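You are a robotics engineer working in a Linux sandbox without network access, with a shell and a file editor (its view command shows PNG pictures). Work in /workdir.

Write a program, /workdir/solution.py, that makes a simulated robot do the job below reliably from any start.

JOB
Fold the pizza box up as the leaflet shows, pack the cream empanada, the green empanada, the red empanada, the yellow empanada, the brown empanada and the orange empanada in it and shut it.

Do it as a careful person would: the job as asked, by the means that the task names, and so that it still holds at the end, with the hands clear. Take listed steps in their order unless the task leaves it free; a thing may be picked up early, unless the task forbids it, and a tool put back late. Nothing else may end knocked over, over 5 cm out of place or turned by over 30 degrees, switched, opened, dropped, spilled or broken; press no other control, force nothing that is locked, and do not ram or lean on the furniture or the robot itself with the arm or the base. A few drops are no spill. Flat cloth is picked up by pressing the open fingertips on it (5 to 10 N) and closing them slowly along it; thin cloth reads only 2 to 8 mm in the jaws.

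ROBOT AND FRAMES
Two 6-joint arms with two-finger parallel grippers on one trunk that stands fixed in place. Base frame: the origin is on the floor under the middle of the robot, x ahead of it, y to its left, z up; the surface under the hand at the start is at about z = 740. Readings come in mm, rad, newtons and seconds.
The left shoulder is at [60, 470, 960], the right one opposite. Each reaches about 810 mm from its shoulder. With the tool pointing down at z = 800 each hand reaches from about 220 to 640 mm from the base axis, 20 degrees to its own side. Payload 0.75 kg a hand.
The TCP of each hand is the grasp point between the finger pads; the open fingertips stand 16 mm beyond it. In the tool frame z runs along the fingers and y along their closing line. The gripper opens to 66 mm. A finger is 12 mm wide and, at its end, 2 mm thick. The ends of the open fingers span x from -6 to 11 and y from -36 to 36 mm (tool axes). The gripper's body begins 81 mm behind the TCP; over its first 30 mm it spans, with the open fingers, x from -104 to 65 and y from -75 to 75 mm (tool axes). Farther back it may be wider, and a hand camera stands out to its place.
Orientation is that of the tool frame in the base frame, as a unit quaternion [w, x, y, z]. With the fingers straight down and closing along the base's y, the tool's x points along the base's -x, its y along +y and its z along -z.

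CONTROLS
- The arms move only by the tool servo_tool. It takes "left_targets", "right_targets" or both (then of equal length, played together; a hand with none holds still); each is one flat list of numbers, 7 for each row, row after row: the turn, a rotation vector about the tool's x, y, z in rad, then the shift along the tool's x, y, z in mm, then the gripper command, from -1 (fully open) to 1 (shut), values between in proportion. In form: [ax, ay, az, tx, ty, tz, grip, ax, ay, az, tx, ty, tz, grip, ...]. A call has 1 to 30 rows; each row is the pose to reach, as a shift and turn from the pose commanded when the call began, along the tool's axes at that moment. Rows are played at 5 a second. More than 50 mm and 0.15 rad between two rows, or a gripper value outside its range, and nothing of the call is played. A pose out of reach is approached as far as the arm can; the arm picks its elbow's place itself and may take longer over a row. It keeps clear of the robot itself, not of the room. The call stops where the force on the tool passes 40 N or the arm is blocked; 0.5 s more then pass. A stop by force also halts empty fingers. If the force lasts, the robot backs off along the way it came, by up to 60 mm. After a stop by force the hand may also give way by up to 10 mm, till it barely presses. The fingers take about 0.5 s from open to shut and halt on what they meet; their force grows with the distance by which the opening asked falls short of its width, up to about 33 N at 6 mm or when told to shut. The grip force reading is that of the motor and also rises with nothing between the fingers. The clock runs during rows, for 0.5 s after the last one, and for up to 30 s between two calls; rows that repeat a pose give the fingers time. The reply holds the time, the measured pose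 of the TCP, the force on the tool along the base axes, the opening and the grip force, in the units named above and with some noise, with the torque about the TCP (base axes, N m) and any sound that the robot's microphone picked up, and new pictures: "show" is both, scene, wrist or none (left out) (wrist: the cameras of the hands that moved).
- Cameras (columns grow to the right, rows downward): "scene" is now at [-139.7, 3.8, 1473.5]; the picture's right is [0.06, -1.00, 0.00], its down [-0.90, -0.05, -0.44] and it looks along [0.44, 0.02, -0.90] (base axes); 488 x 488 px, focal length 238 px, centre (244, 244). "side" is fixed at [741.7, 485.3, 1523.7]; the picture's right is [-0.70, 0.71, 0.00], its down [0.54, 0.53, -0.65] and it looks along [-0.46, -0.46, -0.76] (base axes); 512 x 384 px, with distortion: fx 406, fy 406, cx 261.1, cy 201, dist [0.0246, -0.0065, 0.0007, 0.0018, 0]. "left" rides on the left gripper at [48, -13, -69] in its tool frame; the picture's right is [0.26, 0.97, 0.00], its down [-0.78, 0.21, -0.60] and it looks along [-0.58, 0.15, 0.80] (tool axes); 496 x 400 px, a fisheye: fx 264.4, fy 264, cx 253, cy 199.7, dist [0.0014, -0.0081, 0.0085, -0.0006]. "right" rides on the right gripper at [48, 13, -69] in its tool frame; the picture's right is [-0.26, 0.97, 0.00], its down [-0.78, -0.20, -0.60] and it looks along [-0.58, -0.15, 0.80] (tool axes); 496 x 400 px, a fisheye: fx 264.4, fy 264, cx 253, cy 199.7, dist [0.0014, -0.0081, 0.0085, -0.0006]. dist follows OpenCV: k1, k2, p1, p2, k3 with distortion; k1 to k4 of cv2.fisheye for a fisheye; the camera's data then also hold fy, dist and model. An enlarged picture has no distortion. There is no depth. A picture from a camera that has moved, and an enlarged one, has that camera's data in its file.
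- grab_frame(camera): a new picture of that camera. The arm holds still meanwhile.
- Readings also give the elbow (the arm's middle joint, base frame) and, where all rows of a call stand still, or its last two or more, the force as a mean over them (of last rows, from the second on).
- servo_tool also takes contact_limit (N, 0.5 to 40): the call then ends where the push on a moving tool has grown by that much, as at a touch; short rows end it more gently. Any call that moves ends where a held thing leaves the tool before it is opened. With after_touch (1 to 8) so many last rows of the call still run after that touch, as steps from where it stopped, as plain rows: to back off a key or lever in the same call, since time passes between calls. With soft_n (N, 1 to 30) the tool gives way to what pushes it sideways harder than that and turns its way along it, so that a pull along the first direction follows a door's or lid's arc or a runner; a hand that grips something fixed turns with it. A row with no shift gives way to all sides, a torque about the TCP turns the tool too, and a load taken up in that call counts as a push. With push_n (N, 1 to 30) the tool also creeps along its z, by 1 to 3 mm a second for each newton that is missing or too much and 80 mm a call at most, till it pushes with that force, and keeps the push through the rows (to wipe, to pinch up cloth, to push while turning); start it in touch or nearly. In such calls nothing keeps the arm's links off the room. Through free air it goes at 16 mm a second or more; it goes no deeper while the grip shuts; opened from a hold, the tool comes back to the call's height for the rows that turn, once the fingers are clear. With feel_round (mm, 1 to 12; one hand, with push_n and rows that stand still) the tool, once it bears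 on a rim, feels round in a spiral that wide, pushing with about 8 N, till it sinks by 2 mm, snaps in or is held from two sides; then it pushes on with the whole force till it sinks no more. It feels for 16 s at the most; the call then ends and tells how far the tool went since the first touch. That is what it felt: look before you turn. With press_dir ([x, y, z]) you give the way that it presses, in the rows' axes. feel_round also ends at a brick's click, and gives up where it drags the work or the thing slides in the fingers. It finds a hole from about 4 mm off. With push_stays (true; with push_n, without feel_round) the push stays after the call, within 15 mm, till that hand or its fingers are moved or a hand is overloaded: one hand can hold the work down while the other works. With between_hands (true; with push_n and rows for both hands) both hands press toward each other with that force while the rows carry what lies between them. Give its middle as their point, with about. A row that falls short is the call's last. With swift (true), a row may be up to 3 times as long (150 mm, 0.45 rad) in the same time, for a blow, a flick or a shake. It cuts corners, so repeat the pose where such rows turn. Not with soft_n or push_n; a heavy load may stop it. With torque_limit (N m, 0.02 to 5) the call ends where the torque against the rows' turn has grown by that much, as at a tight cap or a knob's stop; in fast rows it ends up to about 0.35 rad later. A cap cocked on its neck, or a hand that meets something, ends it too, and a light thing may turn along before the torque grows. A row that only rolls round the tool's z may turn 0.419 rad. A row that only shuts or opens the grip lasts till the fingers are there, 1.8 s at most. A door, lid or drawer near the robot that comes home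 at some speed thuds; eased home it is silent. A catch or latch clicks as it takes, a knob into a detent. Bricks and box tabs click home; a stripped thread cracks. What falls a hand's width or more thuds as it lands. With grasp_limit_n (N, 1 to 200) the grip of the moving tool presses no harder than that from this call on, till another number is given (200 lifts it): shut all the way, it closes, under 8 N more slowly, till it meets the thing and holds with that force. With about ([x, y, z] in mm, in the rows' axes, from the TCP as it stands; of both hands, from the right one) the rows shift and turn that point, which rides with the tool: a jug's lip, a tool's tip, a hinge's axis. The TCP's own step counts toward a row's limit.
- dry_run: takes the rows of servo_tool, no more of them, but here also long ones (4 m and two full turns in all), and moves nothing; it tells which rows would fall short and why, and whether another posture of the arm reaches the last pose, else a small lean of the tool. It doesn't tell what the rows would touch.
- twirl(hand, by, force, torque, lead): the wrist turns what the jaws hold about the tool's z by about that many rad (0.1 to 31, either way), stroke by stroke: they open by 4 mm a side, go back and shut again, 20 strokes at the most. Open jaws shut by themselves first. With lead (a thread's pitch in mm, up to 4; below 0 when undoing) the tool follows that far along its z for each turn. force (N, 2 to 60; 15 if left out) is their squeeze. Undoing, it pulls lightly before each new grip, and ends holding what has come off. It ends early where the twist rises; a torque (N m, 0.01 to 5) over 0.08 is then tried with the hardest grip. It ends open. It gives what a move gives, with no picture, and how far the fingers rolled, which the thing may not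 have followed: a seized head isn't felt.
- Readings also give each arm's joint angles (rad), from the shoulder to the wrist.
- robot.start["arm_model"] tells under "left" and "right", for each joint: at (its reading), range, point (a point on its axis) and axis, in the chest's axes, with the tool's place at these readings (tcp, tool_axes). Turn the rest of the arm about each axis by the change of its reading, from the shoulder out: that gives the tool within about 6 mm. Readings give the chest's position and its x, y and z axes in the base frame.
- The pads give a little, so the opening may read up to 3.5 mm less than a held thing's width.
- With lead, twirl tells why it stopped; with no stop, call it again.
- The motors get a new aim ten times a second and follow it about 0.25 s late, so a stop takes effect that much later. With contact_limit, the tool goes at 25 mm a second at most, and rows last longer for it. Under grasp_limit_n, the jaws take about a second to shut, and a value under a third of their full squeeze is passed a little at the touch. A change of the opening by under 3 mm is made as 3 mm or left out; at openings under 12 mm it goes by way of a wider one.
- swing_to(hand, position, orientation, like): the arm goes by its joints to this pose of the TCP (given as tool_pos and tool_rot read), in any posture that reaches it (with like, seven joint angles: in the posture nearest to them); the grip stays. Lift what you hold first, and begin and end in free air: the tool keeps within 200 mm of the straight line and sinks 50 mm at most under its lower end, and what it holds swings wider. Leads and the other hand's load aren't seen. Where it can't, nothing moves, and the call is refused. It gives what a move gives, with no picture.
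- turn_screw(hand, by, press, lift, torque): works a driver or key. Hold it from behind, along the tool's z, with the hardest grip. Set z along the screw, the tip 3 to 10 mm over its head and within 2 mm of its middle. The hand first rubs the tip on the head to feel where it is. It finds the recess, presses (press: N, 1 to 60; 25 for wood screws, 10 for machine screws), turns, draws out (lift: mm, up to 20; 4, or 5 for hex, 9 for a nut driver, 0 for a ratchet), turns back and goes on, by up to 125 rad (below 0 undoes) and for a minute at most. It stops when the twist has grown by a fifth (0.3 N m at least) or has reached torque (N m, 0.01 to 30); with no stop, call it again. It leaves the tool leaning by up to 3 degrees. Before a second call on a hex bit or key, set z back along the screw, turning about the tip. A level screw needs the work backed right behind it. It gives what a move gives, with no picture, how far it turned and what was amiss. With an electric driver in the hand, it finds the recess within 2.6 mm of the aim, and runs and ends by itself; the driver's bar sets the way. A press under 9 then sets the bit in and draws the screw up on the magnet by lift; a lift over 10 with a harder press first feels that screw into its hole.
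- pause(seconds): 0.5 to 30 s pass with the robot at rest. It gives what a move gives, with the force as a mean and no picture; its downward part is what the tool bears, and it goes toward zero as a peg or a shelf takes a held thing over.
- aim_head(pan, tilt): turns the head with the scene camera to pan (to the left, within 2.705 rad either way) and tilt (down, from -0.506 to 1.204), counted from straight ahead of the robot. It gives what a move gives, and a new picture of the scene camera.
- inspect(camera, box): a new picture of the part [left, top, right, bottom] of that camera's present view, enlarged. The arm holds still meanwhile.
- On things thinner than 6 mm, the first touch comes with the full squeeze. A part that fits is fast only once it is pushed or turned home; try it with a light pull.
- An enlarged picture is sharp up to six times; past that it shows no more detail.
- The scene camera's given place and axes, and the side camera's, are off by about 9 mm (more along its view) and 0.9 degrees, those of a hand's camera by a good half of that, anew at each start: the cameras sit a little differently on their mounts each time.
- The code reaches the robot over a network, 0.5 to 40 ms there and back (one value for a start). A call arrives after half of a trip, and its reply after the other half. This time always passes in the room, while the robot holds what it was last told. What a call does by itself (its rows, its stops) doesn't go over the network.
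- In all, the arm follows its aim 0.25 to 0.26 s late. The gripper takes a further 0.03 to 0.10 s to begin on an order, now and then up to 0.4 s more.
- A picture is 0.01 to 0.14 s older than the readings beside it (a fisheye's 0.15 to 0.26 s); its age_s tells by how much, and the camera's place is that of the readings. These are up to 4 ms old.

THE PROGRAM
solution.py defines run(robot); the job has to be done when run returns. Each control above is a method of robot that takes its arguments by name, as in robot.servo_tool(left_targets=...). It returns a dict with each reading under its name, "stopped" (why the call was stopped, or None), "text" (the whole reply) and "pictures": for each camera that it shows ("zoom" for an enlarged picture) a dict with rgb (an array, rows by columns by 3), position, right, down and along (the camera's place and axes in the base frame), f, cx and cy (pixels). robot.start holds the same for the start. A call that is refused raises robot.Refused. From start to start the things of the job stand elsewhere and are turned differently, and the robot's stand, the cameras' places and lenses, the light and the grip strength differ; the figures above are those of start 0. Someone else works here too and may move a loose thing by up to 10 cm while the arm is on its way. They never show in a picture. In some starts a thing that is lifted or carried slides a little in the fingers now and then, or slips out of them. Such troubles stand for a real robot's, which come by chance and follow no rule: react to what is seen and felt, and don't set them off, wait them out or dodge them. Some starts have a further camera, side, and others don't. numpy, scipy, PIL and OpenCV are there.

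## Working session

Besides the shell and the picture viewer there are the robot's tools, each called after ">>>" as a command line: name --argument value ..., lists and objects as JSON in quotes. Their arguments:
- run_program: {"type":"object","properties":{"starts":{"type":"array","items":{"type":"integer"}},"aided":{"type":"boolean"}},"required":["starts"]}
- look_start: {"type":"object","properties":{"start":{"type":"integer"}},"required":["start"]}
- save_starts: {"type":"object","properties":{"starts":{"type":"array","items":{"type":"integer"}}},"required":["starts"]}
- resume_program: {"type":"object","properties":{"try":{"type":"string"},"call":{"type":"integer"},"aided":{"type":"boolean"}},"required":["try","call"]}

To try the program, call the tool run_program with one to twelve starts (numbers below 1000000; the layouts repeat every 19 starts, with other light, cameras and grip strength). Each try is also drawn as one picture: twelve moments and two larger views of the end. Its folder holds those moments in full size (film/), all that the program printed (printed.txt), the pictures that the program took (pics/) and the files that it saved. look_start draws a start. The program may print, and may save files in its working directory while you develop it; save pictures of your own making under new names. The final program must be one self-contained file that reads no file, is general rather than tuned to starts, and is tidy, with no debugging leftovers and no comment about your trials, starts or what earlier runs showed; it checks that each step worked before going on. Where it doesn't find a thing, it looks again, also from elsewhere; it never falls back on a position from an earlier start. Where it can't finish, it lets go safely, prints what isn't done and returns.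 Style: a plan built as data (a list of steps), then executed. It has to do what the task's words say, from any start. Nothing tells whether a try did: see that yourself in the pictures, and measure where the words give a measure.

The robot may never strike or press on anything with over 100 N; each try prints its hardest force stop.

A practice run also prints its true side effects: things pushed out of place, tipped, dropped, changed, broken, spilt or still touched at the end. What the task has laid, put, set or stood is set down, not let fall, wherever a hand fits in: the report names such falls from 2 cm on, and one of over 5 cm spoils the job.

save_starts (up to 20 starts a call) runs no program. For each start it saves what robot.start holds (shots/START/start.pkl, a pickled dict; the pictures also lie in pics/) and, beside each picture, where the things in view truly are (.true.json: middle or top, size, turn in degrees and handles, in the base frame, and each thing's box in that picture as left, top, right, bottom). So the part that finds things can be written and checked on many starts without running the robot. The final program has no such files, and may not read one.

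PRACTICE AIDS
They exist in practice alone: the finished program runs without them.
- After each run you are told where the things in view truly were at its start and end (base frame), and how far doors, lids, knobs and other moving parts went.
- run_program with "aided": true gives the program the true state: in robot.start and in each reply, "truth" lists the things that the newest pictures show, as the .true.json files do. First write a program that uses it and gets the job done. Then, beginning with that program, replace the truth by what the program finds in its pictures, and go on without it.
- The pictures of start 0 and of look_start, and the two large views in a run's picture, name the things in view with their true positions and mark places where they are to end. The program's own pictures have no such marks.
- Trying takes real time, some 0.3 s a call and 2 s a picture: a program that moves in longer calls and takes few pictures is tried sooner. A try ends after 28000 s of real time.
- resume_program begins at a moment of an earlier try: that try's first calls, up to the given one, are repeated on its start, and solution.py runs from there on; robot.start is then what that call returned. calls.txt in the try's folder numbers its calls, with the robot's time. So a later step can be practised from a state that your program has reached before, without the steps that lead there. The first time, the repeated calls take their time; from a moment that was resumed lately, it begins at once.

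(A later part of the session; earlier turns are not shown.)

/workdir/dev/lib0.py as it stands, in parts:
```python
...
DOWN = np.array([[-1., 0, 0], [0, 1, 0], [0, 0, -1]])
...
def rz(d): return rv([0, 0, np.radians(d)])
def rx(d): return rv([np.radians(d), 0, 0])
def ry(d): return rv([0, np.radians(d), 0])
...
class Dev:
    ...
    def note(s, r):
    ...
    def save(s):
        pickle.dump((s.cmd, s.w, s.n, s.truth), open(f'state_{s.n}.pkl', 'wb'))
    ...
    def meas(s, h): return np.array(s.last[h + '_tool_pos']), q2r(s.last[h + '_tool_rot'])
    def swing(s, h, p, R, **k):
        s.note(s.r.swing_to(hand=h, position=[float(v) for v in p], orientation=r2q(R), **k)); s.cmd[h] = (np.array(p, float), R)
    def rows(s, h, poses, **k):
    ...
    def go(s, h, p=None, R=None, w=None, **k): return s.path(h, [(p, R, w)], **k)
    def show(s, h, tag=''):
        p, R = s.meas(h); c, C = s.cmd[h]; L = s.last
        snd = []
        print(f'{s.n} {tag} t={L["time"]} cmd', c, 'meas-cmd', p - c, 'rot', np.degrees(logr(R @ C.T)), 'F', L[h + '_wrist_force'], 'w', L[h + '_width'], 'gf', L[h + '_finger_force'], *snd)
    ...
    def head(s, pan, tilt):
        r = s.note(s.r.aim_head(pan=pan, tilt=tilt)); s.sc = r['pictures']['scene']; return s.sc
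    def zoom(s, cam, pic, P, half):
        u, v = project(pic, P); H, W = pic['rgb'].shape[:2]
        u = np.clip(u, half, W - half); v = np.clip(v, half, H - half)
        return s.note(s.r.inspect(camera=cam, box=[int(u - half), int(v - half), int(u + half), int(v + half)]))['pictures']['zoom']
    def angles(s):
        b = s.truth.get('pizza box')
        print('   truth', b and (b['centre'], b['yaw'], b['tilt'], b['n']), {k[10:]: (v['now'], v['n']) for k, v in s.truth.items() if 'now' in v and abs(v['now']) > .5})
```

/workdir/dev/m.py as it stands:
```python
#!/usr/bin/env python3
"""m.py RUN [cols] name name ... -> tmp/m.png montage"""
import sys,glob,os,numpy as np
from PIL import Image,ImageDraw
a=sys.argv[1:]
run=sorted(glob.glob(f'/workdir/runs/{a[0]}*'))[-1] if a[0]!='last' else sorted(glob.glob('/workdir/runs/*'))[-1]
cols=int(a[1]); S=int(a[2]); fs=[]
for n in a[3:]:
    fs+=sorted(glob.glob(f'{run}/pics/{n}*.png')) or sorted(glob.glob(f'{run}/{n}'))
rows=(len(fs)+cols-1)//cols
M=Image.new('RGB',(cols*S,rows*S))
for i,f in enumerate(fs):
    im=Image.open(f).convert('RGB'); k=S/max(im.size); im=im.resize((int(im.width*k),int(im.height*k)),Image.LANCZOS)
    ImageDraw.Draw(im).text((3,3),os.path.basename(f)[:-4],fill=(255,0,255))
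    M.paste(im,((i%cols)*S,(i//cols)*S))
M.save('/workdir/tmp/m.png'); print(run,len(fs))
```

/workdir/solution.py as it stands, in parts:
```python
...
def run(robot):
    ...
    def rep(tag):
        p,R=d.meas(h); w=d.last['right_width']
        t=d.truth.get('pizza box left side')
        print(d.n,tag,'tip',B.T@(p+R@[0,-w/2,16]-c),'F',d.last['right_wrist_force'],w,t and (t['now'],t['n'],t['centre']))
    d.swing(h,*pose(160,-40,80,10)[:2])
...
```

>>> run_program --starts '[0]' --aided true

```text
start 0: the program ran to its end; ended at 20 s after 17 calls; force stops 0; side effects: pz box is still touched; picture: runs/013_start0/film.png
truly, at the start (base frame, mm): pizza box middle [362.0, -110.0, 741.0], turned 172.0 degrees; empanada middle [316.0, 323.0, 754.0], turned -170.0 degrees; pizza box inside top [362.0, -112.0, 743.0], turned 172.0 degrees; empanada middle [414.0, 334.0, 754.0], turned -180.0 degrees; empanada middle [324.0, 246.0, 754.0], turned -177.0 degrees; empanada middle [422.0, 256.0, 754.0], turned -167.0 degrees; empanada middle [332.0, 168.0, 754.0], turned -169.0 degrees; empanada middle [430.0, 179.0, 754.0], turned -178.0 degrees; pizza box right front ear middle [256.0, 39.0, 741.0], turned to -0.0 degrees (shut 90.0, open 0.0); pizza box front wall middle [380.0, 20.0, 741.0], turned to -0.0 degrees (shut 90.0, open 0.0); pizza box wall top middle [384.0, 47.0, 741.0], turned to 0.0 degrees (shut 90.0, open 0.0); pizza box right side middle [238.0, -92.0, 741.0], turned to 0.0 degrees (shut 90.0, open 0.0); pizza box inner wall middle [388.0, 73.0, 741.0], turned to 0.0 degrees (shut 90.0, open 0.0); baking sheet middle [373.0, 252.0, 744.0], turned -174.0 degrees; pizza box left front ear middle [505.0, 3.0, 741.0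], turned to -0.0 degrees (shut 90.0, open 0.0); pizza box right back ear middle [219.0, -221.0, 741.0], turned to 0.0 degrees (shut 90.0, open 0.0)
truly, at the end (base frame, mm): pizza box middle [361.0, -116.0, 741.0], turned 170.0 degrees; empanada middle [316.0, 323.0, 754.0], turned -170.0 degrees; pizza box inside top [360.0, -117.0, 743.0], turned 170.0 degrees; empanada middle [414.0, 334.0, 754.0], turned -180.0 degrees; empanada middle [324.0, 246.0, 754.0], turned -177.0 degrees; empanada middle [422.0, 256.0, 754.0], turned -167.0 degrees; empanada middle [332.0, 168.0, 754.0], turned -169.0 degrees; empanada middle [430.0, 179.0, 754.0], turned -178.0 degrees; pizza box left side middle [484.0, -137.0, 742.0], turned to 1.1 degrees (shut 90.0, open 0.0); pizza box front wall middle [383.0, 13.0, 742.0], turned to 0.0 degrees (shut 90.0, open 0.0); pizza box wall top middle [387.0, 40.0, 742.0], turned to -0.0 degrees (shut 90.0, open 0.0); pizza box right front ear middle [259.0, 36.0, 742.0], turned to 0.0 degrees (shut 90.0, open 0.0); pizza box left back ear middle [462.0, -265.0, 742.0], turned to 0.0 degrees (shut 90.0, open 0.0); pizza box right side middle [237.0, -94.0, 742.0], turned to 0.0 degrees (shut 90.0, open 0.0); pizza box inner wall middle [392.0, 67.0, 742.0], turned to -0.0 degrees (shut 90.0, open 0.0); pizza box back wall middle [338.0, -245.0, 741.0], turned to 0.0 degrees (shut 90.0, open 0.0)
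truly, parts that move: pizza box right front ear turns from 90 (shut) to 0 (open) degrees: -0 at the start, -0 to -0 on the way, 0 at the end; pizza box front wall turns from 90 (shut) to 0 (open) degrees: -0 at the start, -0 to -0 on the way, 0 at the end; pizza box wall top turns from 90 (shut) to 0 (open) degrees: 0 at the start, 0 to 0 on the way, -0 at the end; pizza box right side turns from 90 (shut) to 0 (open) degrees: 0 at the start, 0 to 0 on the way, 0 at the end; pizza box inner wall turns from 90 (shut) to 0 (open) degrees: 0 at the start, 0 to 0 on the way, -0 at the end; pizza box left front ear turns from 90 (shut) to 0 (open) degrees: -0 at the start, -0 to -0 on the way, 0 at the end; pizza box right back ear turns from 90 (shut) to 0 (open) degrees: 0 at the start, 0 to 0 on the way, 0 at the end; pizza box back wall turns from 90 (shut) to 0 (open) degrees: -0 at the start, -0 to -0 on the way, 0 at the end
4  t=5.8 cmd [343.1 -28.6 753.9] meas-cmd [-1.7 -2.3  9.3] rot [-0.3  0.3  0.1] F [-4.3, 7.1, 17.4] w 0.0 gf 24.1
6 above tip [160.6 -43.3   4.4] F [0.0, 0.4, 2.2] 66.1 (0.0, 6, [488.0, -131.0, 742.0])
7 down tip [159.6 -44.1  -3.4] F [-1.0, -1.8, 7.1] 65.4 (0.0, 7, [488.0, -131.0, 742.0])
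8 push tip [157.5 -45.   -3.4] F [10.0, 4.0, 5.0] 66.1 (0.0, 8, [488.0, -131.0, 742.0])
9 z 2 tip [156.  -45.6  -3.3] F [7.5, 3.1, 3.3] 66.1 (0.0, 9, [488.0, -131.0, 742.0])
10 z 6 tip [152.4 -46.9  -3.5] F [7.7, 3.7, 3.2] 66.1 (-0.0, 10, [488.0, -131.0, 741.0])
11 z 9 tip [151.6 -48.3  -3.3] F [7.2, 2.2, 0.3] 66.1 (-0.0, 11, [487.0, -133.0, 741.0])
12 z 12 tip [150.6 -49.7  -3.3] F [8.3, 1.6, -1.6] 66.1 (-0.0, 12, [487.0, -134.0, 741.0])
13 z 15 tip [150.1 -50.6  -3.4] F [9.9, 2.2, -2.8] 66.1 (0.0, 13, [486.0, -134.0, 742.0])
14 z 18 tip [148.8 -52.9  -1.8] F [8.4, 1.4, -2.7] 66.1 (1.7, 14, [485.0, -136.0, 742.0])
15 z 22 tip [138.2 -47.6   1.2] F [2.8, 1.7, -2.2] 66.1 (1.1, 15, [484.0, -137.0, 742.0])
16 z 26 tip [137.7 -47.1   5.1] F [3.7, 3.2, -1.6] 66.1 (1.1, 16, [484.0, -137.0, 742.0])
17 z 30 tip [136.3 -47.3  10.1] F [5.5, 3.7, -2.3] 66.1 (1.1, 17, [484.0, -137.0, 742.0])
```

```bash
cd /workdir; cat > dev/e4.py <<'EOF'
def run(robot):
    d=Dev(robot); h='right'
    b=d.truth['pizza box']; c=np.array(b['centre'][:2]+[743.]); B=rz(b['yaw']-180)
    W=lambda x,y,z: c+B@np.array([x,y,z],float)
    RL=B@rx(-30)@DOWN
    d.swing(h,[400,-300,950],DOWN)
    d.swing('left',W(0,70,100),RL)
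    d.go('left',W(0,70,10)-RL@[0,0,16],w=0)
    d.go('left',W(0,70,-3)-RL@[0,0,16],step=4); d.show('left')
    def pose(x,y,z,lean,w=66):   # (x,y,z): the outer tip
        R=B@rx(lean)@DOWN
        return W(x,y,z)-R@np.array([0,-w/2,16.]),R,w
    def rep(tag):
        p,R=d.meas(h); w=d.last['right_width']
        print(d.n,tag,'tip',B.T@(p+R@[0,-w/2,16]-c),'F',d.last['right_wrist_force'],w,end=''); d.angles()
    L=40
    d.head(-0.75,1.0)
    d.swing(h,*pose(50,-412,80,L)[:2])
    r=d.go(h,*pose(50,-412,10,L),show='wrist'); rep('above')
    d.note(robot.inspect(camera='right',box=[130,130,215,215]))
    d.go(h,*pose(50,-412,-2,L),step=3,show='wrist'); rep('down')
    d.go(h,*pose(50,-388,-1,L),step=3,show='wrist'); rep('push')
    d.zoom('scene',d.sc,W(50,-400,0),42)
    for z in (6,12,16,20,24,30,40,50):
        d.go(h,*pose(50,-388,z,L),step=3,show='wrist'); rep(f'z {z}')
    d.zoom('scene',d.sc,W(50,-400,0),60)
    d.save()
EOF
cat dev/lib0.py dev/e4.py > solution.py
```

```text
(no output)
```

>>> run_program --starts '[0]' --aided true

```text
start 0: the program ran to its end; ended at 23 s after 20 calls; force stops 0; side effects: pz box is still touched; picture: runs/014_start0/film.png
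truly, at the start (base frame, mm): pizza box middle [362.0, -110.0, 741.0], turned 172.0 degrees; empanada middle [316.0, 323.0, 754.0], turned -170.0 degrees; pizza box inside top [362.0, -112.0, 743.0], turned 172.0 degrees; empanada middle [414.0, 334.0, 754.0], turned -180.0 degrees; empanada middle [324.0, 246.0, 754.0], turned -177.0 degrees; empanada middle [422.0, 256.0, 754.0], turned -167.0 degrees; empanada middle [332.0, 168.0, 754.0], turned -169.0 degrees; empanada middle [430.0, 179.0, 754.0], turned -178.0 degrees; pizza box right front ear middle [256.0, 39.0, 741.0], turned to -0.0 degrees (shut 90.0, open 0.0); pizza box front wall middle [380.0, 20.0, 741.0], turned to -0.0 degrees (shut 90.0, open 0.0); pizza box wall top middle [384.0, 47.0, 741.0], turned to 0.0 degrees (shut 90.0, open 0.0); pizza box right side middle [238.0, -92.0, 741.0], turned to 0.0 degrees (shut 90.0, open 0.0); pizza box inner wall middle [388.0, 73.0, 741.0], turned to 0.0 degrees (shut 90.0, open 0.0); baking sheet middle [373.0, 252.0, 744.0], turned -174.0 degrees; pizza box left front ear middle [505.0, 3.0, 741.0], turned to -0.0 degrees (shut 90.0, open 0.0); pizza box right back ear middle [219.0, -221.0, 741.0], turned to 0.0 degrees (shut 90.0, open 0.0)
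truly, at the end (base frame, mm): pizza box middle [364.0, -114.0, 741.0], turned 172.0 degrees; empanada middle [316.0, 323.0, 754.0], turned -170.0 degrees; pizza box inside top [364.0, -115.0, 743.0], turned 172.0 degrees; empanada middle [414.0, 334.0, 754.0], turned -180.0 degrees; empanada middle [324.0, 246.0, 754.0], turned -177.0 degrees; empanada middle [422.0, 256.0, 754.0], turned -167.0 degrees; empanada middle [332.0, 168.0, 754.0], turned -169.0 degrees; empanada middle [430.0, 179.0, 754.0], turned -178.0 degrees; pizza box front wall middle [383.0, 16.0, 742.0], turned to 0.0 degrees (shut 90.0, open 0.0); pizza box wall top middle [387.0, 43.0, 742.0], turned to -0.0 degrees (shut 90.0, open 0.0); pizza box lid flap middle [311.0, -487.0, 742.0], turned to -0.0 degrees (shut 90.0, open 0.0); pizza box inner wall middle [390.0, 69.0, 742.0], turned to -0.0 degrees (shut 90.0, open 0.0); pizza box right front ear middle [259.0, 35.0, 742.0], turned to 0.0 degrees (shut 90.0, open 0.0); pizza box right side middle [240.0, -96.0, 742.0], turned to 0.0 degrees (shut 90.0, open 0.0); pizza box left front ear middle [507.0, 0.0, 742.0], turned to 0.0 degrees (shut 90.0, open 0.0); pizza box lid middle [328.0, -367.0, 742.0], turned to 0.0 degrees (shut 90.0, open 0.0)
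truly, parts that move: pizza box right front ear turns from 90 (shut) to 0 (open) degrees: -0 at the start, -0 to -0 on the way, 0 at the end; pizza box front wall turns from 90 (shut) to 0 (open) degrees: -0 at the start, -0 to -0 on the way, 0 at the end; pizza box wall top turns from 90 (shut) to 0 (open) degrees: 0 at the start, 0 to 0 on the way, -0 at the end; pizza box right side turns from 90 (shut) to 0 (open) degrees: 0 at the start, 0 to 0 on the way, 0 at the end; pizza box inner wall turns from 90 (shut) to 0 (open) degrees: 0 at the start, 0 to 0 on the way, -0 at the end; pizza box left front ear turns from 90 (shut) to 0 (open) degrees: -0 at the start, -0 to -0 on the way, 0 at the end; pizza box right back ear turns from 90 (shut) to 0 (open) degrees: 0 at the start, 0 to 0 on the way, 0 at the end; pizza box back wall turns from 90 (shut) to 0 (open) degrees: -0 at the start, -0 to -0 on the way, 0 at the end
4  t=5.9 cmd [372.9 -32.8 753.9] meas-cmd [-1.6 -2.6  9.5] rot [-0.8  0.2  0.2] F [-4.1, 8.0, 18.1] w 0.0 gf 24.3
7 above tip [  48.3 -411.1    8.4] F [-0.6, -0.4, 1.3] 66.1   truth ([364.0, -113.0, 741.0], 172.0, 0, 7) {}
9 down tip [  47.6 -410.9    1.5] F [-5.3, -1.1, 18.7] 64.2   truth ([364.0, -113.0, 741.0], 172.0, 0, 9) {}
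10 push tip [  48.3 -411.2    1. ] F [-12.6, -14.2, 22.9] 65.7   truth ([364.0, -113.0, 741.0], 172.0, 0, 10) {}
12 z 6 tip [  49.5 -391.2    1.7] F [0.6, -1.8, -0.3] 66.1   truth ([364.0, -114.0, 741.0], 172.0, 0, 12) {}
13 z 12 tip [  45.9 -389.8    4.3] F [2.6, -1.2, -3.4] 66.1   truth ([364.0, -114.0, 741.0], 172.0, 0, 13) {}
14 z 16 tip [  46.6 -389.6    8.6] F [2.2, -2.1, -2.8] 66.1   truth ([364.0, -114.0, 741.0], 172.0, 0, 14) {}
15 z 20 tip [  46.7 -388.9   13.1] F [2.4, -2.0, -2.8] 66.1   truth ([364.0, -114.0, 741.0], 172.0, 0, 15) {}
16 z 24 tip [  45.7 -388.4   16.1] F [1.8, -1.2, -2.6] 66.1   truth ([364.0, -114.0, 741.0], 172.0, 0, 16) {}
17 z 30 tip [  46.1 -388.8   23.2] F [2.8, -0.6, -2.9] 66.1   truth ([364.0, -114.0, 741.0], 172.0, 0, 17) {}
18 z 40 tip [  46.2 -388.5   32.9] F [2.2, -0.8, -2.5] 66.1   truth ([364.0, -114.0, 741.0], 172.0, 0, 18) {}
19 z 50 tip [  45.8 -387.7   43. ] F [1.6, -0.8, -1.4] 66.1   truth ([364.0, -114.0, 741.0], 172.0, 0, 19) {}
```

```bash
cd /workdir; dev/m.py last 4 370 '*zoom' '00[5-9]_right' '01*_right' 
```

```text
/workdir/runs/014_start0 12
```

View /workdir/tmp/m.png

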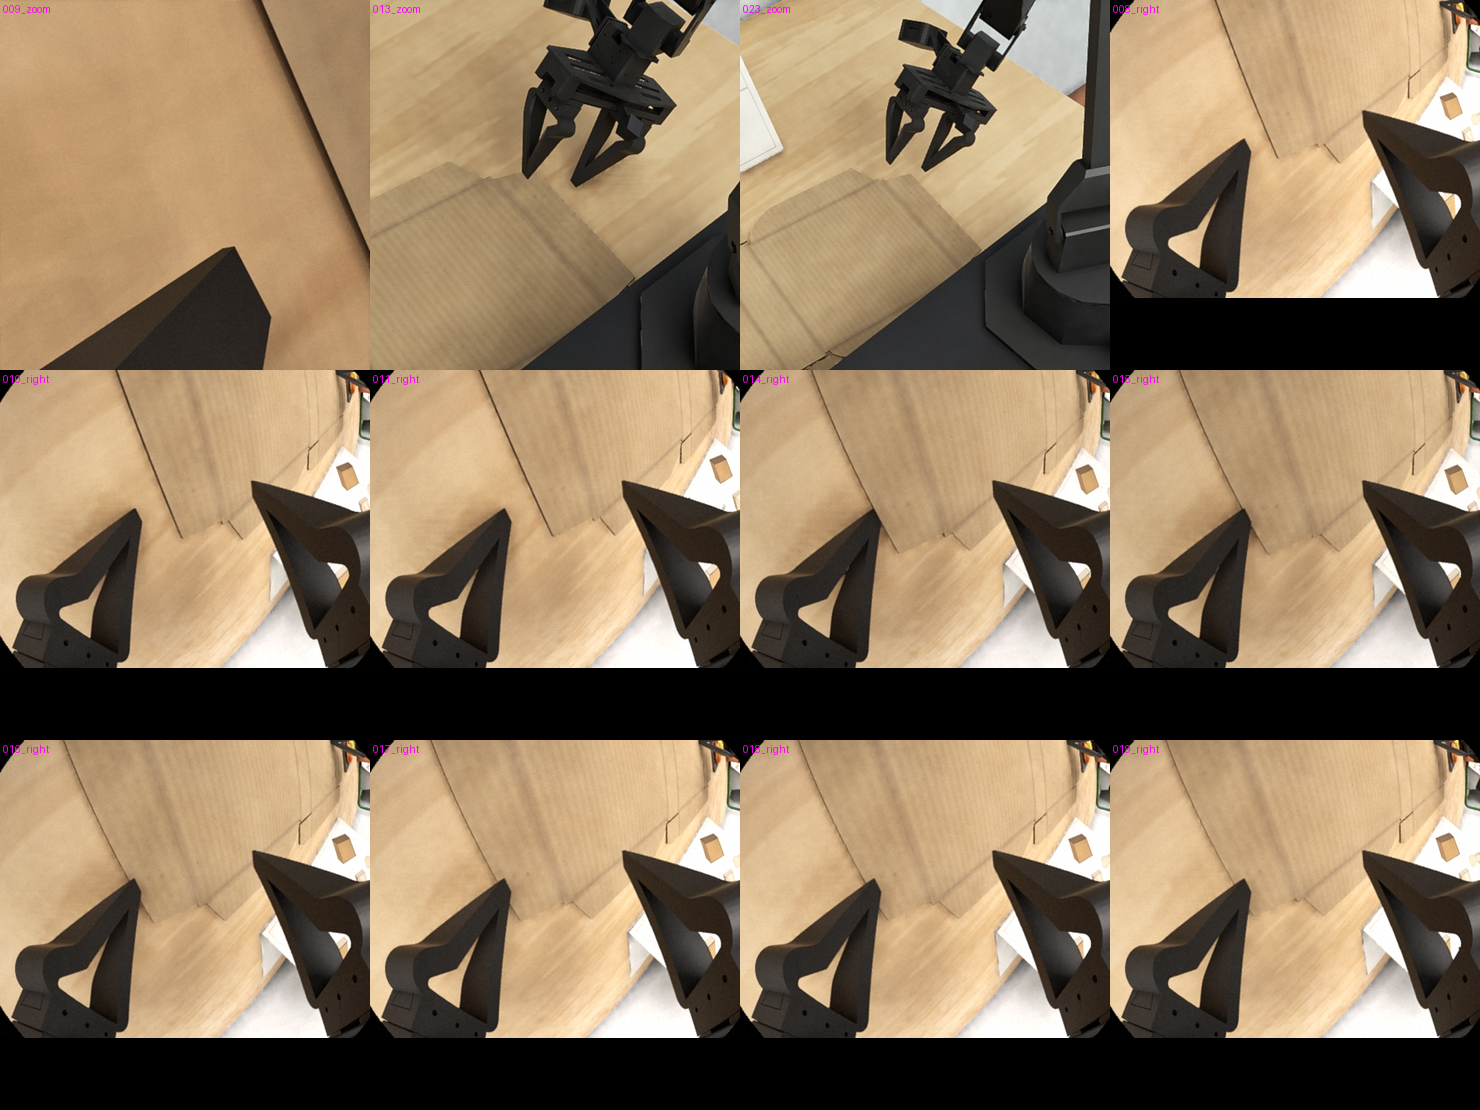

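```bash
cd /workdir; cat > dev/e4.py <<'EOF'
def run(robot):
    d=Dev(robot); h='right'
    b=d.truth['pizza box']; c=np.array(b['centre'][:2]+[743.]); B=rz(b['yaw']-180)
    W=lambda x,y,z: c+B@np.array([x,y,z],float)
    RL=B@rx(-30)@DOWN
    d.swing(h,[400,-300,950],DOWN)
    d.swing('left',W(0,70,100),RL)
    d.go('left',W(0,70,10)-RL@[0,0,16],w=0)
    d.go('left',W(0,70,-3)-RL@[0,0,16],step=4); d.show('left')
    def pose(x,y,z,lean,w=66):   # (x,y,z): the outer tip
        R=B@rx(lean)@DOWN
        return W(x,y,z)-R@np.array([0,-w/2,16.]),R,w
    def rep(tag):
        p,R=d.meas(h); w=d.last['right_width']
        print(d.n,tag,'tip',B.T@(p+R@[0,-w/2,16]-c),'F',d.last['right_wrist_force'],w,end=''); d.angles()
    def rel(v,n,press=None,**k):
        p,R=d.cmd[h]
        if press is not None: k['press_dir']=[float(a) for a in R.T@B@np.array(press,float)]
        d.rows(h,[(p+B@np.array(v,float)*(i+1)/n,R,66) for i in range(n)],**k)
    L=40
    d.head(-0.75,1.0)
    d.swing(h,*pose(20,-405,80,L)[:2])
    r=d.go(h,*pose(20,-405,7,L),show='wrist'); rep('above')
    rel([0,0,0],5,[0,0,-1],push_n=1); rep('down')
    for i in range(4):
        rel([0,8,0],4,[0,0,-1],push_n=1,show='wrist'); rep('slide')
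    d.zoom('scene',d.sc,W(20,-400,0),42)
    for z in range(6):
        rel([0,0,6],3,[0,1,0],push_n=6,show='wrist'); rep('up')
    d.zoom('scene',d.sc,W(20,-400,0),60)
    d.save()
EOF
cat dev/lib0.py dev/e4.py > solution.py
```

```text
(no output)
```

>>> run_program --starts '[0]' --aided true

```text
start 0: the program ran to its end; ended at 24 s after 20 calls; force stops 0; side effects: pz box is still touched; pz box flap is still touched; picture: runs/015_start0/film.png
truly, at the start (base frame, mm): pizza box middle [362.0, -110.0, 741.0], turned 172.0 degrees; empanada middle [316.0, 323.0, 754.0], turned -170.0 degrees; pizza box inside top [362.0, -112.0, 743.0], turned 172.0 degrees; empanada middle [414.0, 334.0, 754.0], turned -180.0 degrees; empanada middle [324.0, 246.0, 754.0], turned -177.0 degrees; empanada middle [422.0, 256.0, 754.0], turned -167.0 degrees; empanada middle [332.0, 168.0, 754.0], turned -169.0 degrees; empanada middle [430.0, 179.0, 754.0], turned -178.0 degrees; pizza box right front ear middle [256.0, 39.0, 741.0], turned to -0.0 degrees (shut 90.0, open 0.0); pizza box front wall middle [380.0, 20.0, 741.0], turned to -0.0 degrees (shut 90.0, open 0.0); pizza box wall top middle [384.0, 47.0, 741.0], turned to 0.0 degrees (shut 90.0, open 0.0); pizza box right side middle [238.0, -92.0, 741.0], turned to 0.0 degrees (shut 90.0, open 0.0); pizza box inner wall middle [388.0, 73.0, 741.0], turned to 0.0 degrees (shut 90.0, open 0.0); baking sheet middle [373.0, 252.0, 744.0], turned -174.0 degrees; pizza box left front ear middle [505.0, 3.0, 741.0], turned to -0.0 degrees (shut 90.0, open 0.0); pizza box right back ear middle [219.0, -221.0, 741.0], turned to 0.0 degrees (shut 90.0, open 0.0)
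truly, at the end (base frame, mm): pizza box middle [364.0, -114.0, 741.0], turned 172.0 degrees; empanada middle [316.0, 323.0, 754.0], turned -170.0 degrees; pizza box inside top [364.0, -115.0, 743.0], turned 172.0 degrees; empanada middle [414.0, 334.0, 754.0], turned -180.0 degrees; empanada middle [324.0, 246.0, 754.0], turned -177.0 degrees; empanada middle [422.0, 256.0, 754.0], turned -167.0 degrees; empanada middle [332.0, 168.0, 754.0], turned -169.0 degrees; empanada middle [430.0, 179.0, 754.0], turned -178.0 degrees; pizza box lid flap middle [311.0, -485.0, 773.0], turned to -0.0 degrees (shut 90.0, open 0.0); pizza box front wall middle [383.0, 16.0, 742.0], turned to 0.0 degrees (shut 90.0, open 0.0); pizza box wall top middle [387.0, 43.0, 742.0], turned to -0.0 degrees (shut 90.0, open 0.0); pizza box inner wall middle [390.0, 70.0, 742.0], turned to -0.0 degrees (shut 90.0, open 0.0); pizza box right front ear middle [259.0, 35.0, 742.0], turned to 0.0 degrees (shut 90.0, open 0.0); pizza box lid middle [328.0, -366.0, 757.0], turned to 4.5 degrees (shut 90.0, open 0.0); pizza box right side middle [240.0, -96.0, 742.0], turned to 0.0 degrees (shut 90.0, open 0.0); pizza box left front ear middle [507.0, 0.0, 742.0], turned to 0.0 degrees (shut 90.0, open 0.0)
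truly, parts that move: pizza box right front ear turns from 90 (shut) to 0 (open) degrees: -0 at the start, -0 to -0 on the way, 0 at the end; pizza box front wall turns from 90 (shut) to 0 (open) degrees: -0 at the start, -0 to -0 on the way, 0 at the end; pizza box wall top turns from 90 (shut) to 0 (open) degrees: 0 at the start, 0 to 0 on the way, -0 at the end; pizza box right side turns from 90 (shut) to 0 (open) degrees: 0 at the start, 0 to 0 on the way, 0 at the end; pizza box inner wall turns from 90 (shut) to 0 (open) degrees: 0 at the start, 0 to 0 on the way, -0 at the end; pizza box left front ear turns from 90 (shut) to 0 (open) degrees: -0 at the start, -0 to -0 on the way, 0 at the end; pizza box right back ear turns from 90 (shut) to 0 (open) degrees: 0 at the start, 0 to 0 on the way, 0 at the end; pizza box back wall turns from 90 (shut) to 0 (open) degrees: -0 at the start, -0 to -0 on the way, 0 at the end
4  t=5.9 cmd [372.9 -32.8 753.9] meas-cmd [-1.4 -2.8  9.6] rot [-0.7  0.1 -0.2] F [-4.8, 7.0, 17.5] w 0.0 gf 24.1
7 above tip [  18.4 -404.7    6. ] F [1.0, 0.2, 1.0] 66.1   truth ([364.0, -114.0, 741.0], 172.0, 0, 7) {}
8 down tip [  17.8 -404.4    3. ] F [1.3, -0.1, 1.7] 66.1   truth ([364.0, -114.0, 741.0], 172.0, 0, 8) {}
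9 slide tip [  18.5 -402.1    1.7] F [-1.7, -3.9, 7.2] 65.7   truth ([364.0, -114.0, 741.0], 172.0, 0, 9) {}
10 slide tip [  17.5 -391.2    1.6] F [0.8, -1.4, -0.6] 66.1   truth ([364.0, -114.0, 741.0], 172.0, 0, 10) {}
11 slide tip [  20.  -390.8    1.4] F [-0.6, -7.6, 7.1] 65.7   truth ([364.0, -114.0, 741.0], 172.0, 0, 11) {}
12 slide tip [  21.  -390.4    1.5] F [-2.5, -13.9, 4.6] 66.1   truth ([364.0, -114.0, 741.0], 172.0, 0, 12) {}
14 up tip [  20.7 -390.7    5.1] F [0.3, -8.6, -2.8] 66.1   truth ([364.0, -114.0, 741.0], 172.0, 0, 14) {'lid': (0.8, 14)}
15 up tip [  20.3 -390.7   10.9] F [0.8, -8.5, -2.5] 66.1   truth ([364.0, -114.0, 741.0], 172.0, 0, 15) {'lid': (1.6, 15)}
16 up tip [  20.1 -390.6   16.5] F [1.8, -7.2, -2.7] 66.1   truth ([364.0, -114.0, 741.0], 172.0, 0, 16) {'lid': (2.4, 16)}
17 up tip [  19.7 -390.3   22.7] F [0.4, -7.5, -2.6] 66.1   truth ([364.0, -114.0, 741.0], 172.0, 0, 17) {'lid': (3.1, 17)}
18 up tip [  19.6 -390.    29.1] F [1.0, -7.7, -2.8] 66.1   truth ([364.0, -114.0, 741.0], 172.0, 0, 18) {'lid': (3.9, 18)}
19 up tip [  19.2 -389.4   35.1] F [1.4, -7.3, -3.0] 66.1   truth ([364.0, -114.0, 741.0], 172.0, 0, 19) {'lid': (4.5, 19)}
```

```bash
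cd /workdir; dev/m.py last 4 330 '*zoom' '00[5-9]_right' '01*_right' 
```

```text
/workdir/runs/015_start0 10
```

View /workdir/tmp/m.png

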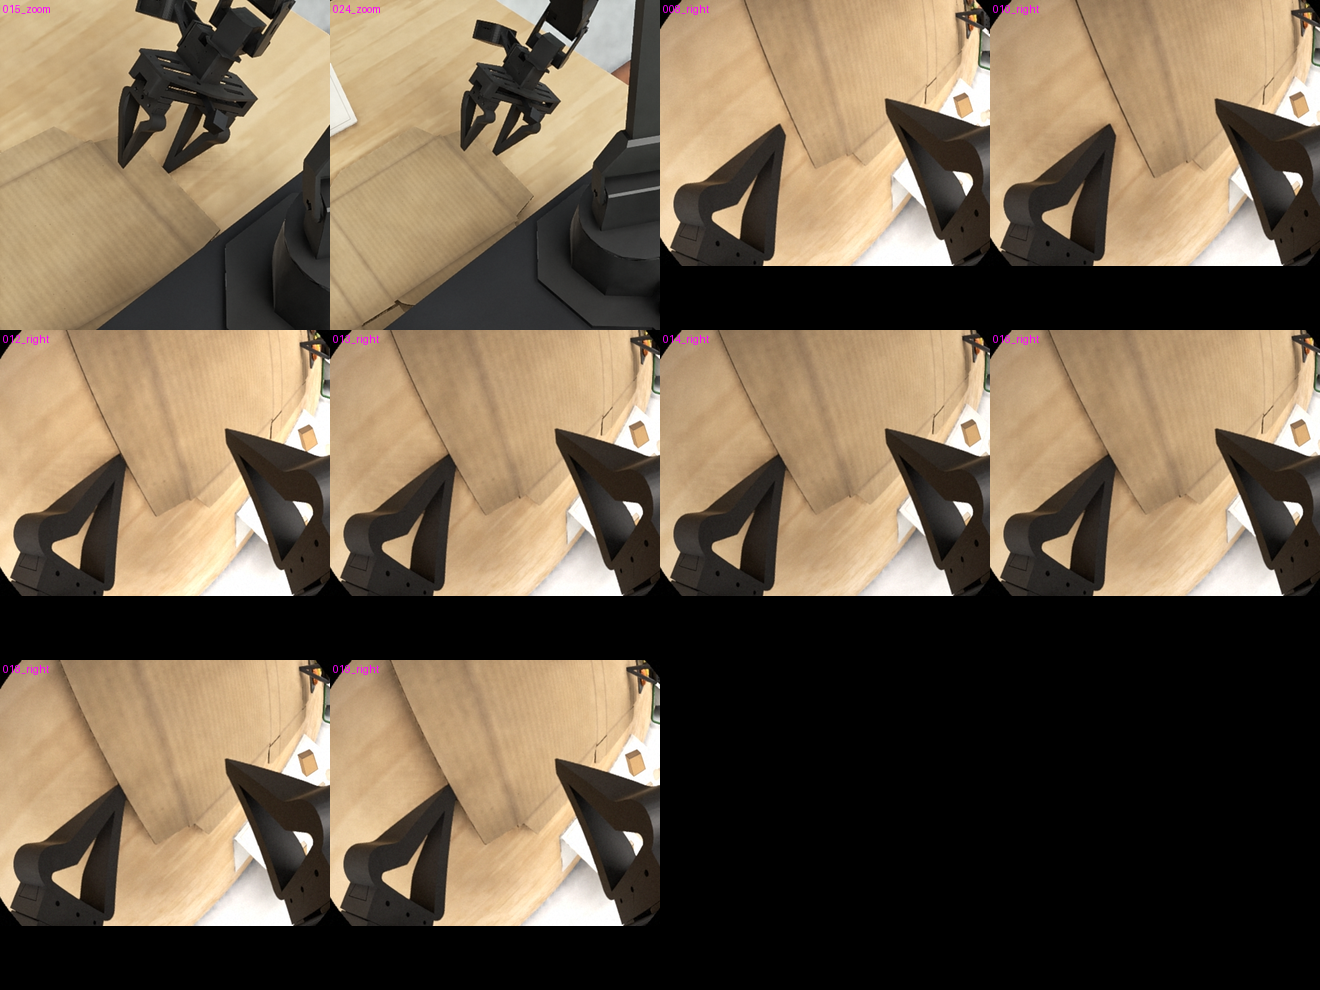

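```bash
cd /workdir; cat > dev/e5.py <<'EOF'
def run(robot):
    d=Dev(robot); h='right'
    b=d.truth['pizza box']; c=np.array(b['centre'][:2]+[743.]); B=rz(b['yaw']-180)
    W=lambda x,y,z: c+B@np.array([x,y,z],float)
    RL=B@rx(-30)@DOWN
    d.swing(h,[400,-300,950],DOWN)
    d.swing('left',W(0,20,100),RL)
    d.go('left',W(0,20,10)-RL@[0,0,16],w=0)
    d.go('left',W(0,20,2)-RL@[0,0,16],step=4); d.show('left')
    d.go('left',W(-90,20,2)-RL@[0,0,16],step=10); d.show('left')
    d.go('left',W(-85,20,-4)-RL@[0,0,16],step=10); d.show('left')
    d.head(-0.35,1.0); d.angles()
    b=d.truth['pizza box']; c=np.array(b['centre'][:2]+[743.]); B=rz(b['yaw']-180)
    def pose(x,y,z,lean,w=66):   # (x,y,z): the outer tip
        R=B@ry(lean)@rz(90)@DOWN
        return W(x,y,z)-R@np.array([0,-w/2,16.]),R,w
    def rep(tag):
        p,R=d.meas(h); w=d.last['right_width']
        print(d.n,tag,'tip',B.T@(p+R@[0,-w/2,16]-c),'F',d.last['right_wrist_force'],w,end=''); d.angles()
    def rel(v,n,press=None,**k):
        p,R=d.cmd[h]
        if press is not None: k['press_dir']=[float(a) for a in R.T@B@np.array(press,float)]
        d.rows(h,[(p+B@np.array(v,float)*(i+1)/n,R,66) for i in range(n)],**k)
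    L=35
    d.swing(h,*pose(160,-40,80,L)[:2])
    r=d.go(h,*pose(162,-40,7,L),show='wrist'); rep('above')
    rel([0,0,0],8,[0,0,-1],push_n=1); rep('down')
    for i in range(3):
        rel([-8,0,0],4,[0,0,-1],push_n=1,show='wrist'); rep('slide')
    d.save()
    for z in range(8):
        rel([0,0,4.5],3,[-1,0,0],push_n=8,show='wrist'); rep('up')
    d.save()
EOF
cat dev/lib0.py dev/e5.py > solution.py
```

```text
(no output)
```

>>> run_program --starts '[0]' --aided true

```text
start 0: the program ran to its end; ended at 28 s after 21 calls; force stops 0; side effects: pz box is still touched; picture: runs/016_start0/film.png
truly, at the start (base frame, mm): pizza box middle [362.0, -110.0, 741.0], turned 172.0 degrees; empanada middle [316.0, 323.0, 754.0], turned -170.0 degrees; pizza box inside top [362.0, -112.0, 743.0], turned 172.0 degrees; empanada middle [414.0, 334.0, 754.0], turned -180.0 degrees; empanada middle [324.0, 246.0, 754.0], turned -177.0 degrees; empanada middle [422.0, 256.0, 754.0], turned -167.0 degrees; empanada middle [332.0, 168.0, 754.0], turned -169.0 degrees; empanada middle [430.0, 179.0, 754.0], turned -178.0 degrees; pizza box right front ear middle [256.0, 39.0, 741.0], turned to -0.0 degrees (shut 90.0, open 0.0); pizza box front wall middle [380.0, 20.0, 741.0], turned to -0.0 degrees (shut 90.0, open 0.0); pizza box wall top middle [384.0, 47.0, 741.0], turned to 0.0 degrees (shut 90.0, open 0.0); pizza box right side middle [238.0, -92.0, 741.0], turned to 0.0 degrees (shut 90.0, open 0.0); pizza box inner wall middle [388.0, 73.0, 741.0], turned to 0.0 degrees (shut 90.0, open 0.0); baking sheet middle [373.0, 252.0, 744.0], turned -174.0 degrees; pizza box left front ear middle [505.0, 3.0, 741.0], turned to -0.0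 degrees (shut 90.0, open 0.0); pizza box right back ear middle [219.0, -221.0, 741.0], turned to 0.0 degrees (shut 90.0, open 0.0)
truly, at the end (base frame, mm): pizza box middle [300.0, -112.0, 741.0], turned 168.0 degrees; empanada middle [316.0, 325.0, 754.0], turned -170.0 degrees; pizza box inside top [300.0, -113.0, 743.0], turned 168.0 degrees; empanada middle [414.0, 334.0, 754.0], turned 180.0 degrees; empanada middle [323.0, 247.0, 754.0], turned -177.0 degrees; empanada middle [422.0, 257.0, 754.0], turned -167.0 degrees; empanada middle [331.0, 170.0, 754.0], turned -169.0 degrees; empanada middle [429.0, 179.0, 754.0], turned -178.0 degrees; pizza box left side middle [423.0, -137.0, 741.0], turned to -0.0 degrees (shut 90.0, open 0.0); pizza box front wall middle [327.0, 17.0, 742.0], turned to 0.0 degrees (shut 90.0, open 0.0); pizza box right side middle [177.0, -86.0, 742.0], turned to 0.0 degrees (shut 90.0, open 0.0); pizza box left back ear middle [397.0, -264.0, 742.0], turned to 0.0 degrees (shut 90.0, open 0.0); pizza box wall top middle [332.0, 43.0, 742.0], turned to 0.0 degrees (shut 90.0, open 0.0); pizza box right front ear middle [204.0, 43.0, 742.0], turned to 0.0 degrees (shut 90.0, open 0.0); pizza box inner wall middle [338.0, 70.0, 742.0], turned to 0.0 degrees (shut 90.0, open 0.0); pizza box back wall middle [274.0, -240.0, 741.0], turned to 0.0 degrees (shut 90.0, open 0.0)
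truly, parts that move: pizza box right front ear turns from 90 (shut) to 0 (open) degrees: -0 at the start, -0 to -0 on the way, 0 at the end; pizza box front wall turns from 90 (shut) to 0 (open) degrees: -0 at the start, -0 to -0 on the way, 0 at the end; pizza box wall top turns from 90 (shut) to 0 (open) degrees: 0 at the start, 0 to 0 on the way, 0 at the end; pizza box right side turns from 90 (shut) to 0 (open) degrees: 0 at the start, 0 to 0 on the way, 0 at the end; pizza box inner wall turns from 90 (shut) to 0 (open) degrees: 0 at the start, 0 to 0 on the way, 0 at the end; pizza box left front ear turns from 90 (shut) to 0 (open) degrees: -0 at the start, -0 to -0 on the way, 0 at the end; pizza box right back ear turns from 90 (shut) to 0 (open) degrees: 0 at the start, 0 to 0 on the way, 0 at the end; pizza box back wall turns from 90 (shut) to 0 (open) degrees: -0 at the start, -0 to -0 on the way, 0 at the end
4  t=5.7 cmd [365.9 -82.3 758.9] meas-cmd [-2.1 -2.2  5.1] rot [-0.3  0.1  0. ] F [-1.2, 3.2, 10.0] w 0.0 gf 23.8
5  t=8.0 cmd [276.8 -69.7 758.9] meas-cmd [26.2  4.2  4.2] rot [-1.  -0.7  2.8] F [6.1, -1.9, 9.2] w 0.0 gf 24.6
6  t=8.7 cmd [281.7 -70.4 752.9] meas-cmd [20.   4.2  9.9] rot [-1.1 -0.6  2.3] F [0.9, 7.2, 16.5] w 0.0 gf 24.6
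   truth ([316.0, -104.0, 741.0], 174.0, 0, 7) {}
9 above tip [159.3 -44.9  -0.1] F [-6.3, -2.7, 1.4] 66.1   truth ([316.0, -104.0, 741.0], 174.0, 0, 9) {}
10 down tip [159.1 -44.9  -0.8] F [-7.6, -4.6, 3.5] 65.7   truth ([316.0, -104.0, 741.0], 174.0, 0, 10) {}
11 slide tip [158.2 -45.5  -0.8] F [10.2, 5.1, 3.6] 66.1   truth ([316.0, -104.0, 741.0], 174.0, 0, 11) {}
12 slide tip [152.7 -47.9  -0.8] F [10.0, 3.9, 2.7] 66.1   truth ([316.0, -104.0, 741.0], 174.0, 0, 12) {}
13 slide tip [146.5 -50.3  -0.6] F [8.6, 2.2, 4.3] 66.1   truth ([313.0, -105.0, 741.0], 173.0, 0, 13) {}
14 up tip [141.6 -52.3  -0.8] F [10.0, 3.3, 0.3] 66.1   truth ([309.0, -108.0, 741.0], 171.0, 0, 14) {}
15 up tip [137.9 -54.8  -0.6] F [11.0, 2.3, -2.6] 66.1   truth ([306.0, -109.0, 741.0], 170.0, 0, 15) {}
16 up tip [134.9 -56.6   2.8] F [12.4, 2.8, -3.3] 66.1   truth ([304.0, -110.0, 741.0], 169.0, 0, 16) {'left side': (2.4, 16)}
17 up tip [133.  -58.5   5.7] F [12.7, 0.6, -4.6] 66.1   truth ([302.0, -111.0, 741.0], 169.0, 0, 17) {'left side': (5.6, 17)}
18 up tip [131.4 -60.    8.5] F [13.6, 0.3, -4.1] 66.1   truth ([301.0, -111.0, 741.0], 169.0, 0, 18) {'left side': (9.2, 18)}
19 up tip [129.4 -61.2  11.5] F [12.0, 0.1, -6.5] 66.1   truth ([300.0, -112.0, 742.0], 168.0, 0, 19) {'left side': (12.8, 19)}
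20 up tip [105.6 -46.9  21.2] F [6.3, 3.5, -2.3] 66.1   truth ([300.0, -112.0, 741.0], 168.0, 0, 20) {}
21 up tip [ 95.  -46.8  25.8] F [6.2, 3.3, -1.9] 66.1   truth ([300.0, -112.0, 741.0], 168.0, 0, 21) {}
```

```bash
cd /workdir; dev/m.py last 4 300 '01*_right' '02*_right'
```

```text
/workdir/runs/016_start0 12
```

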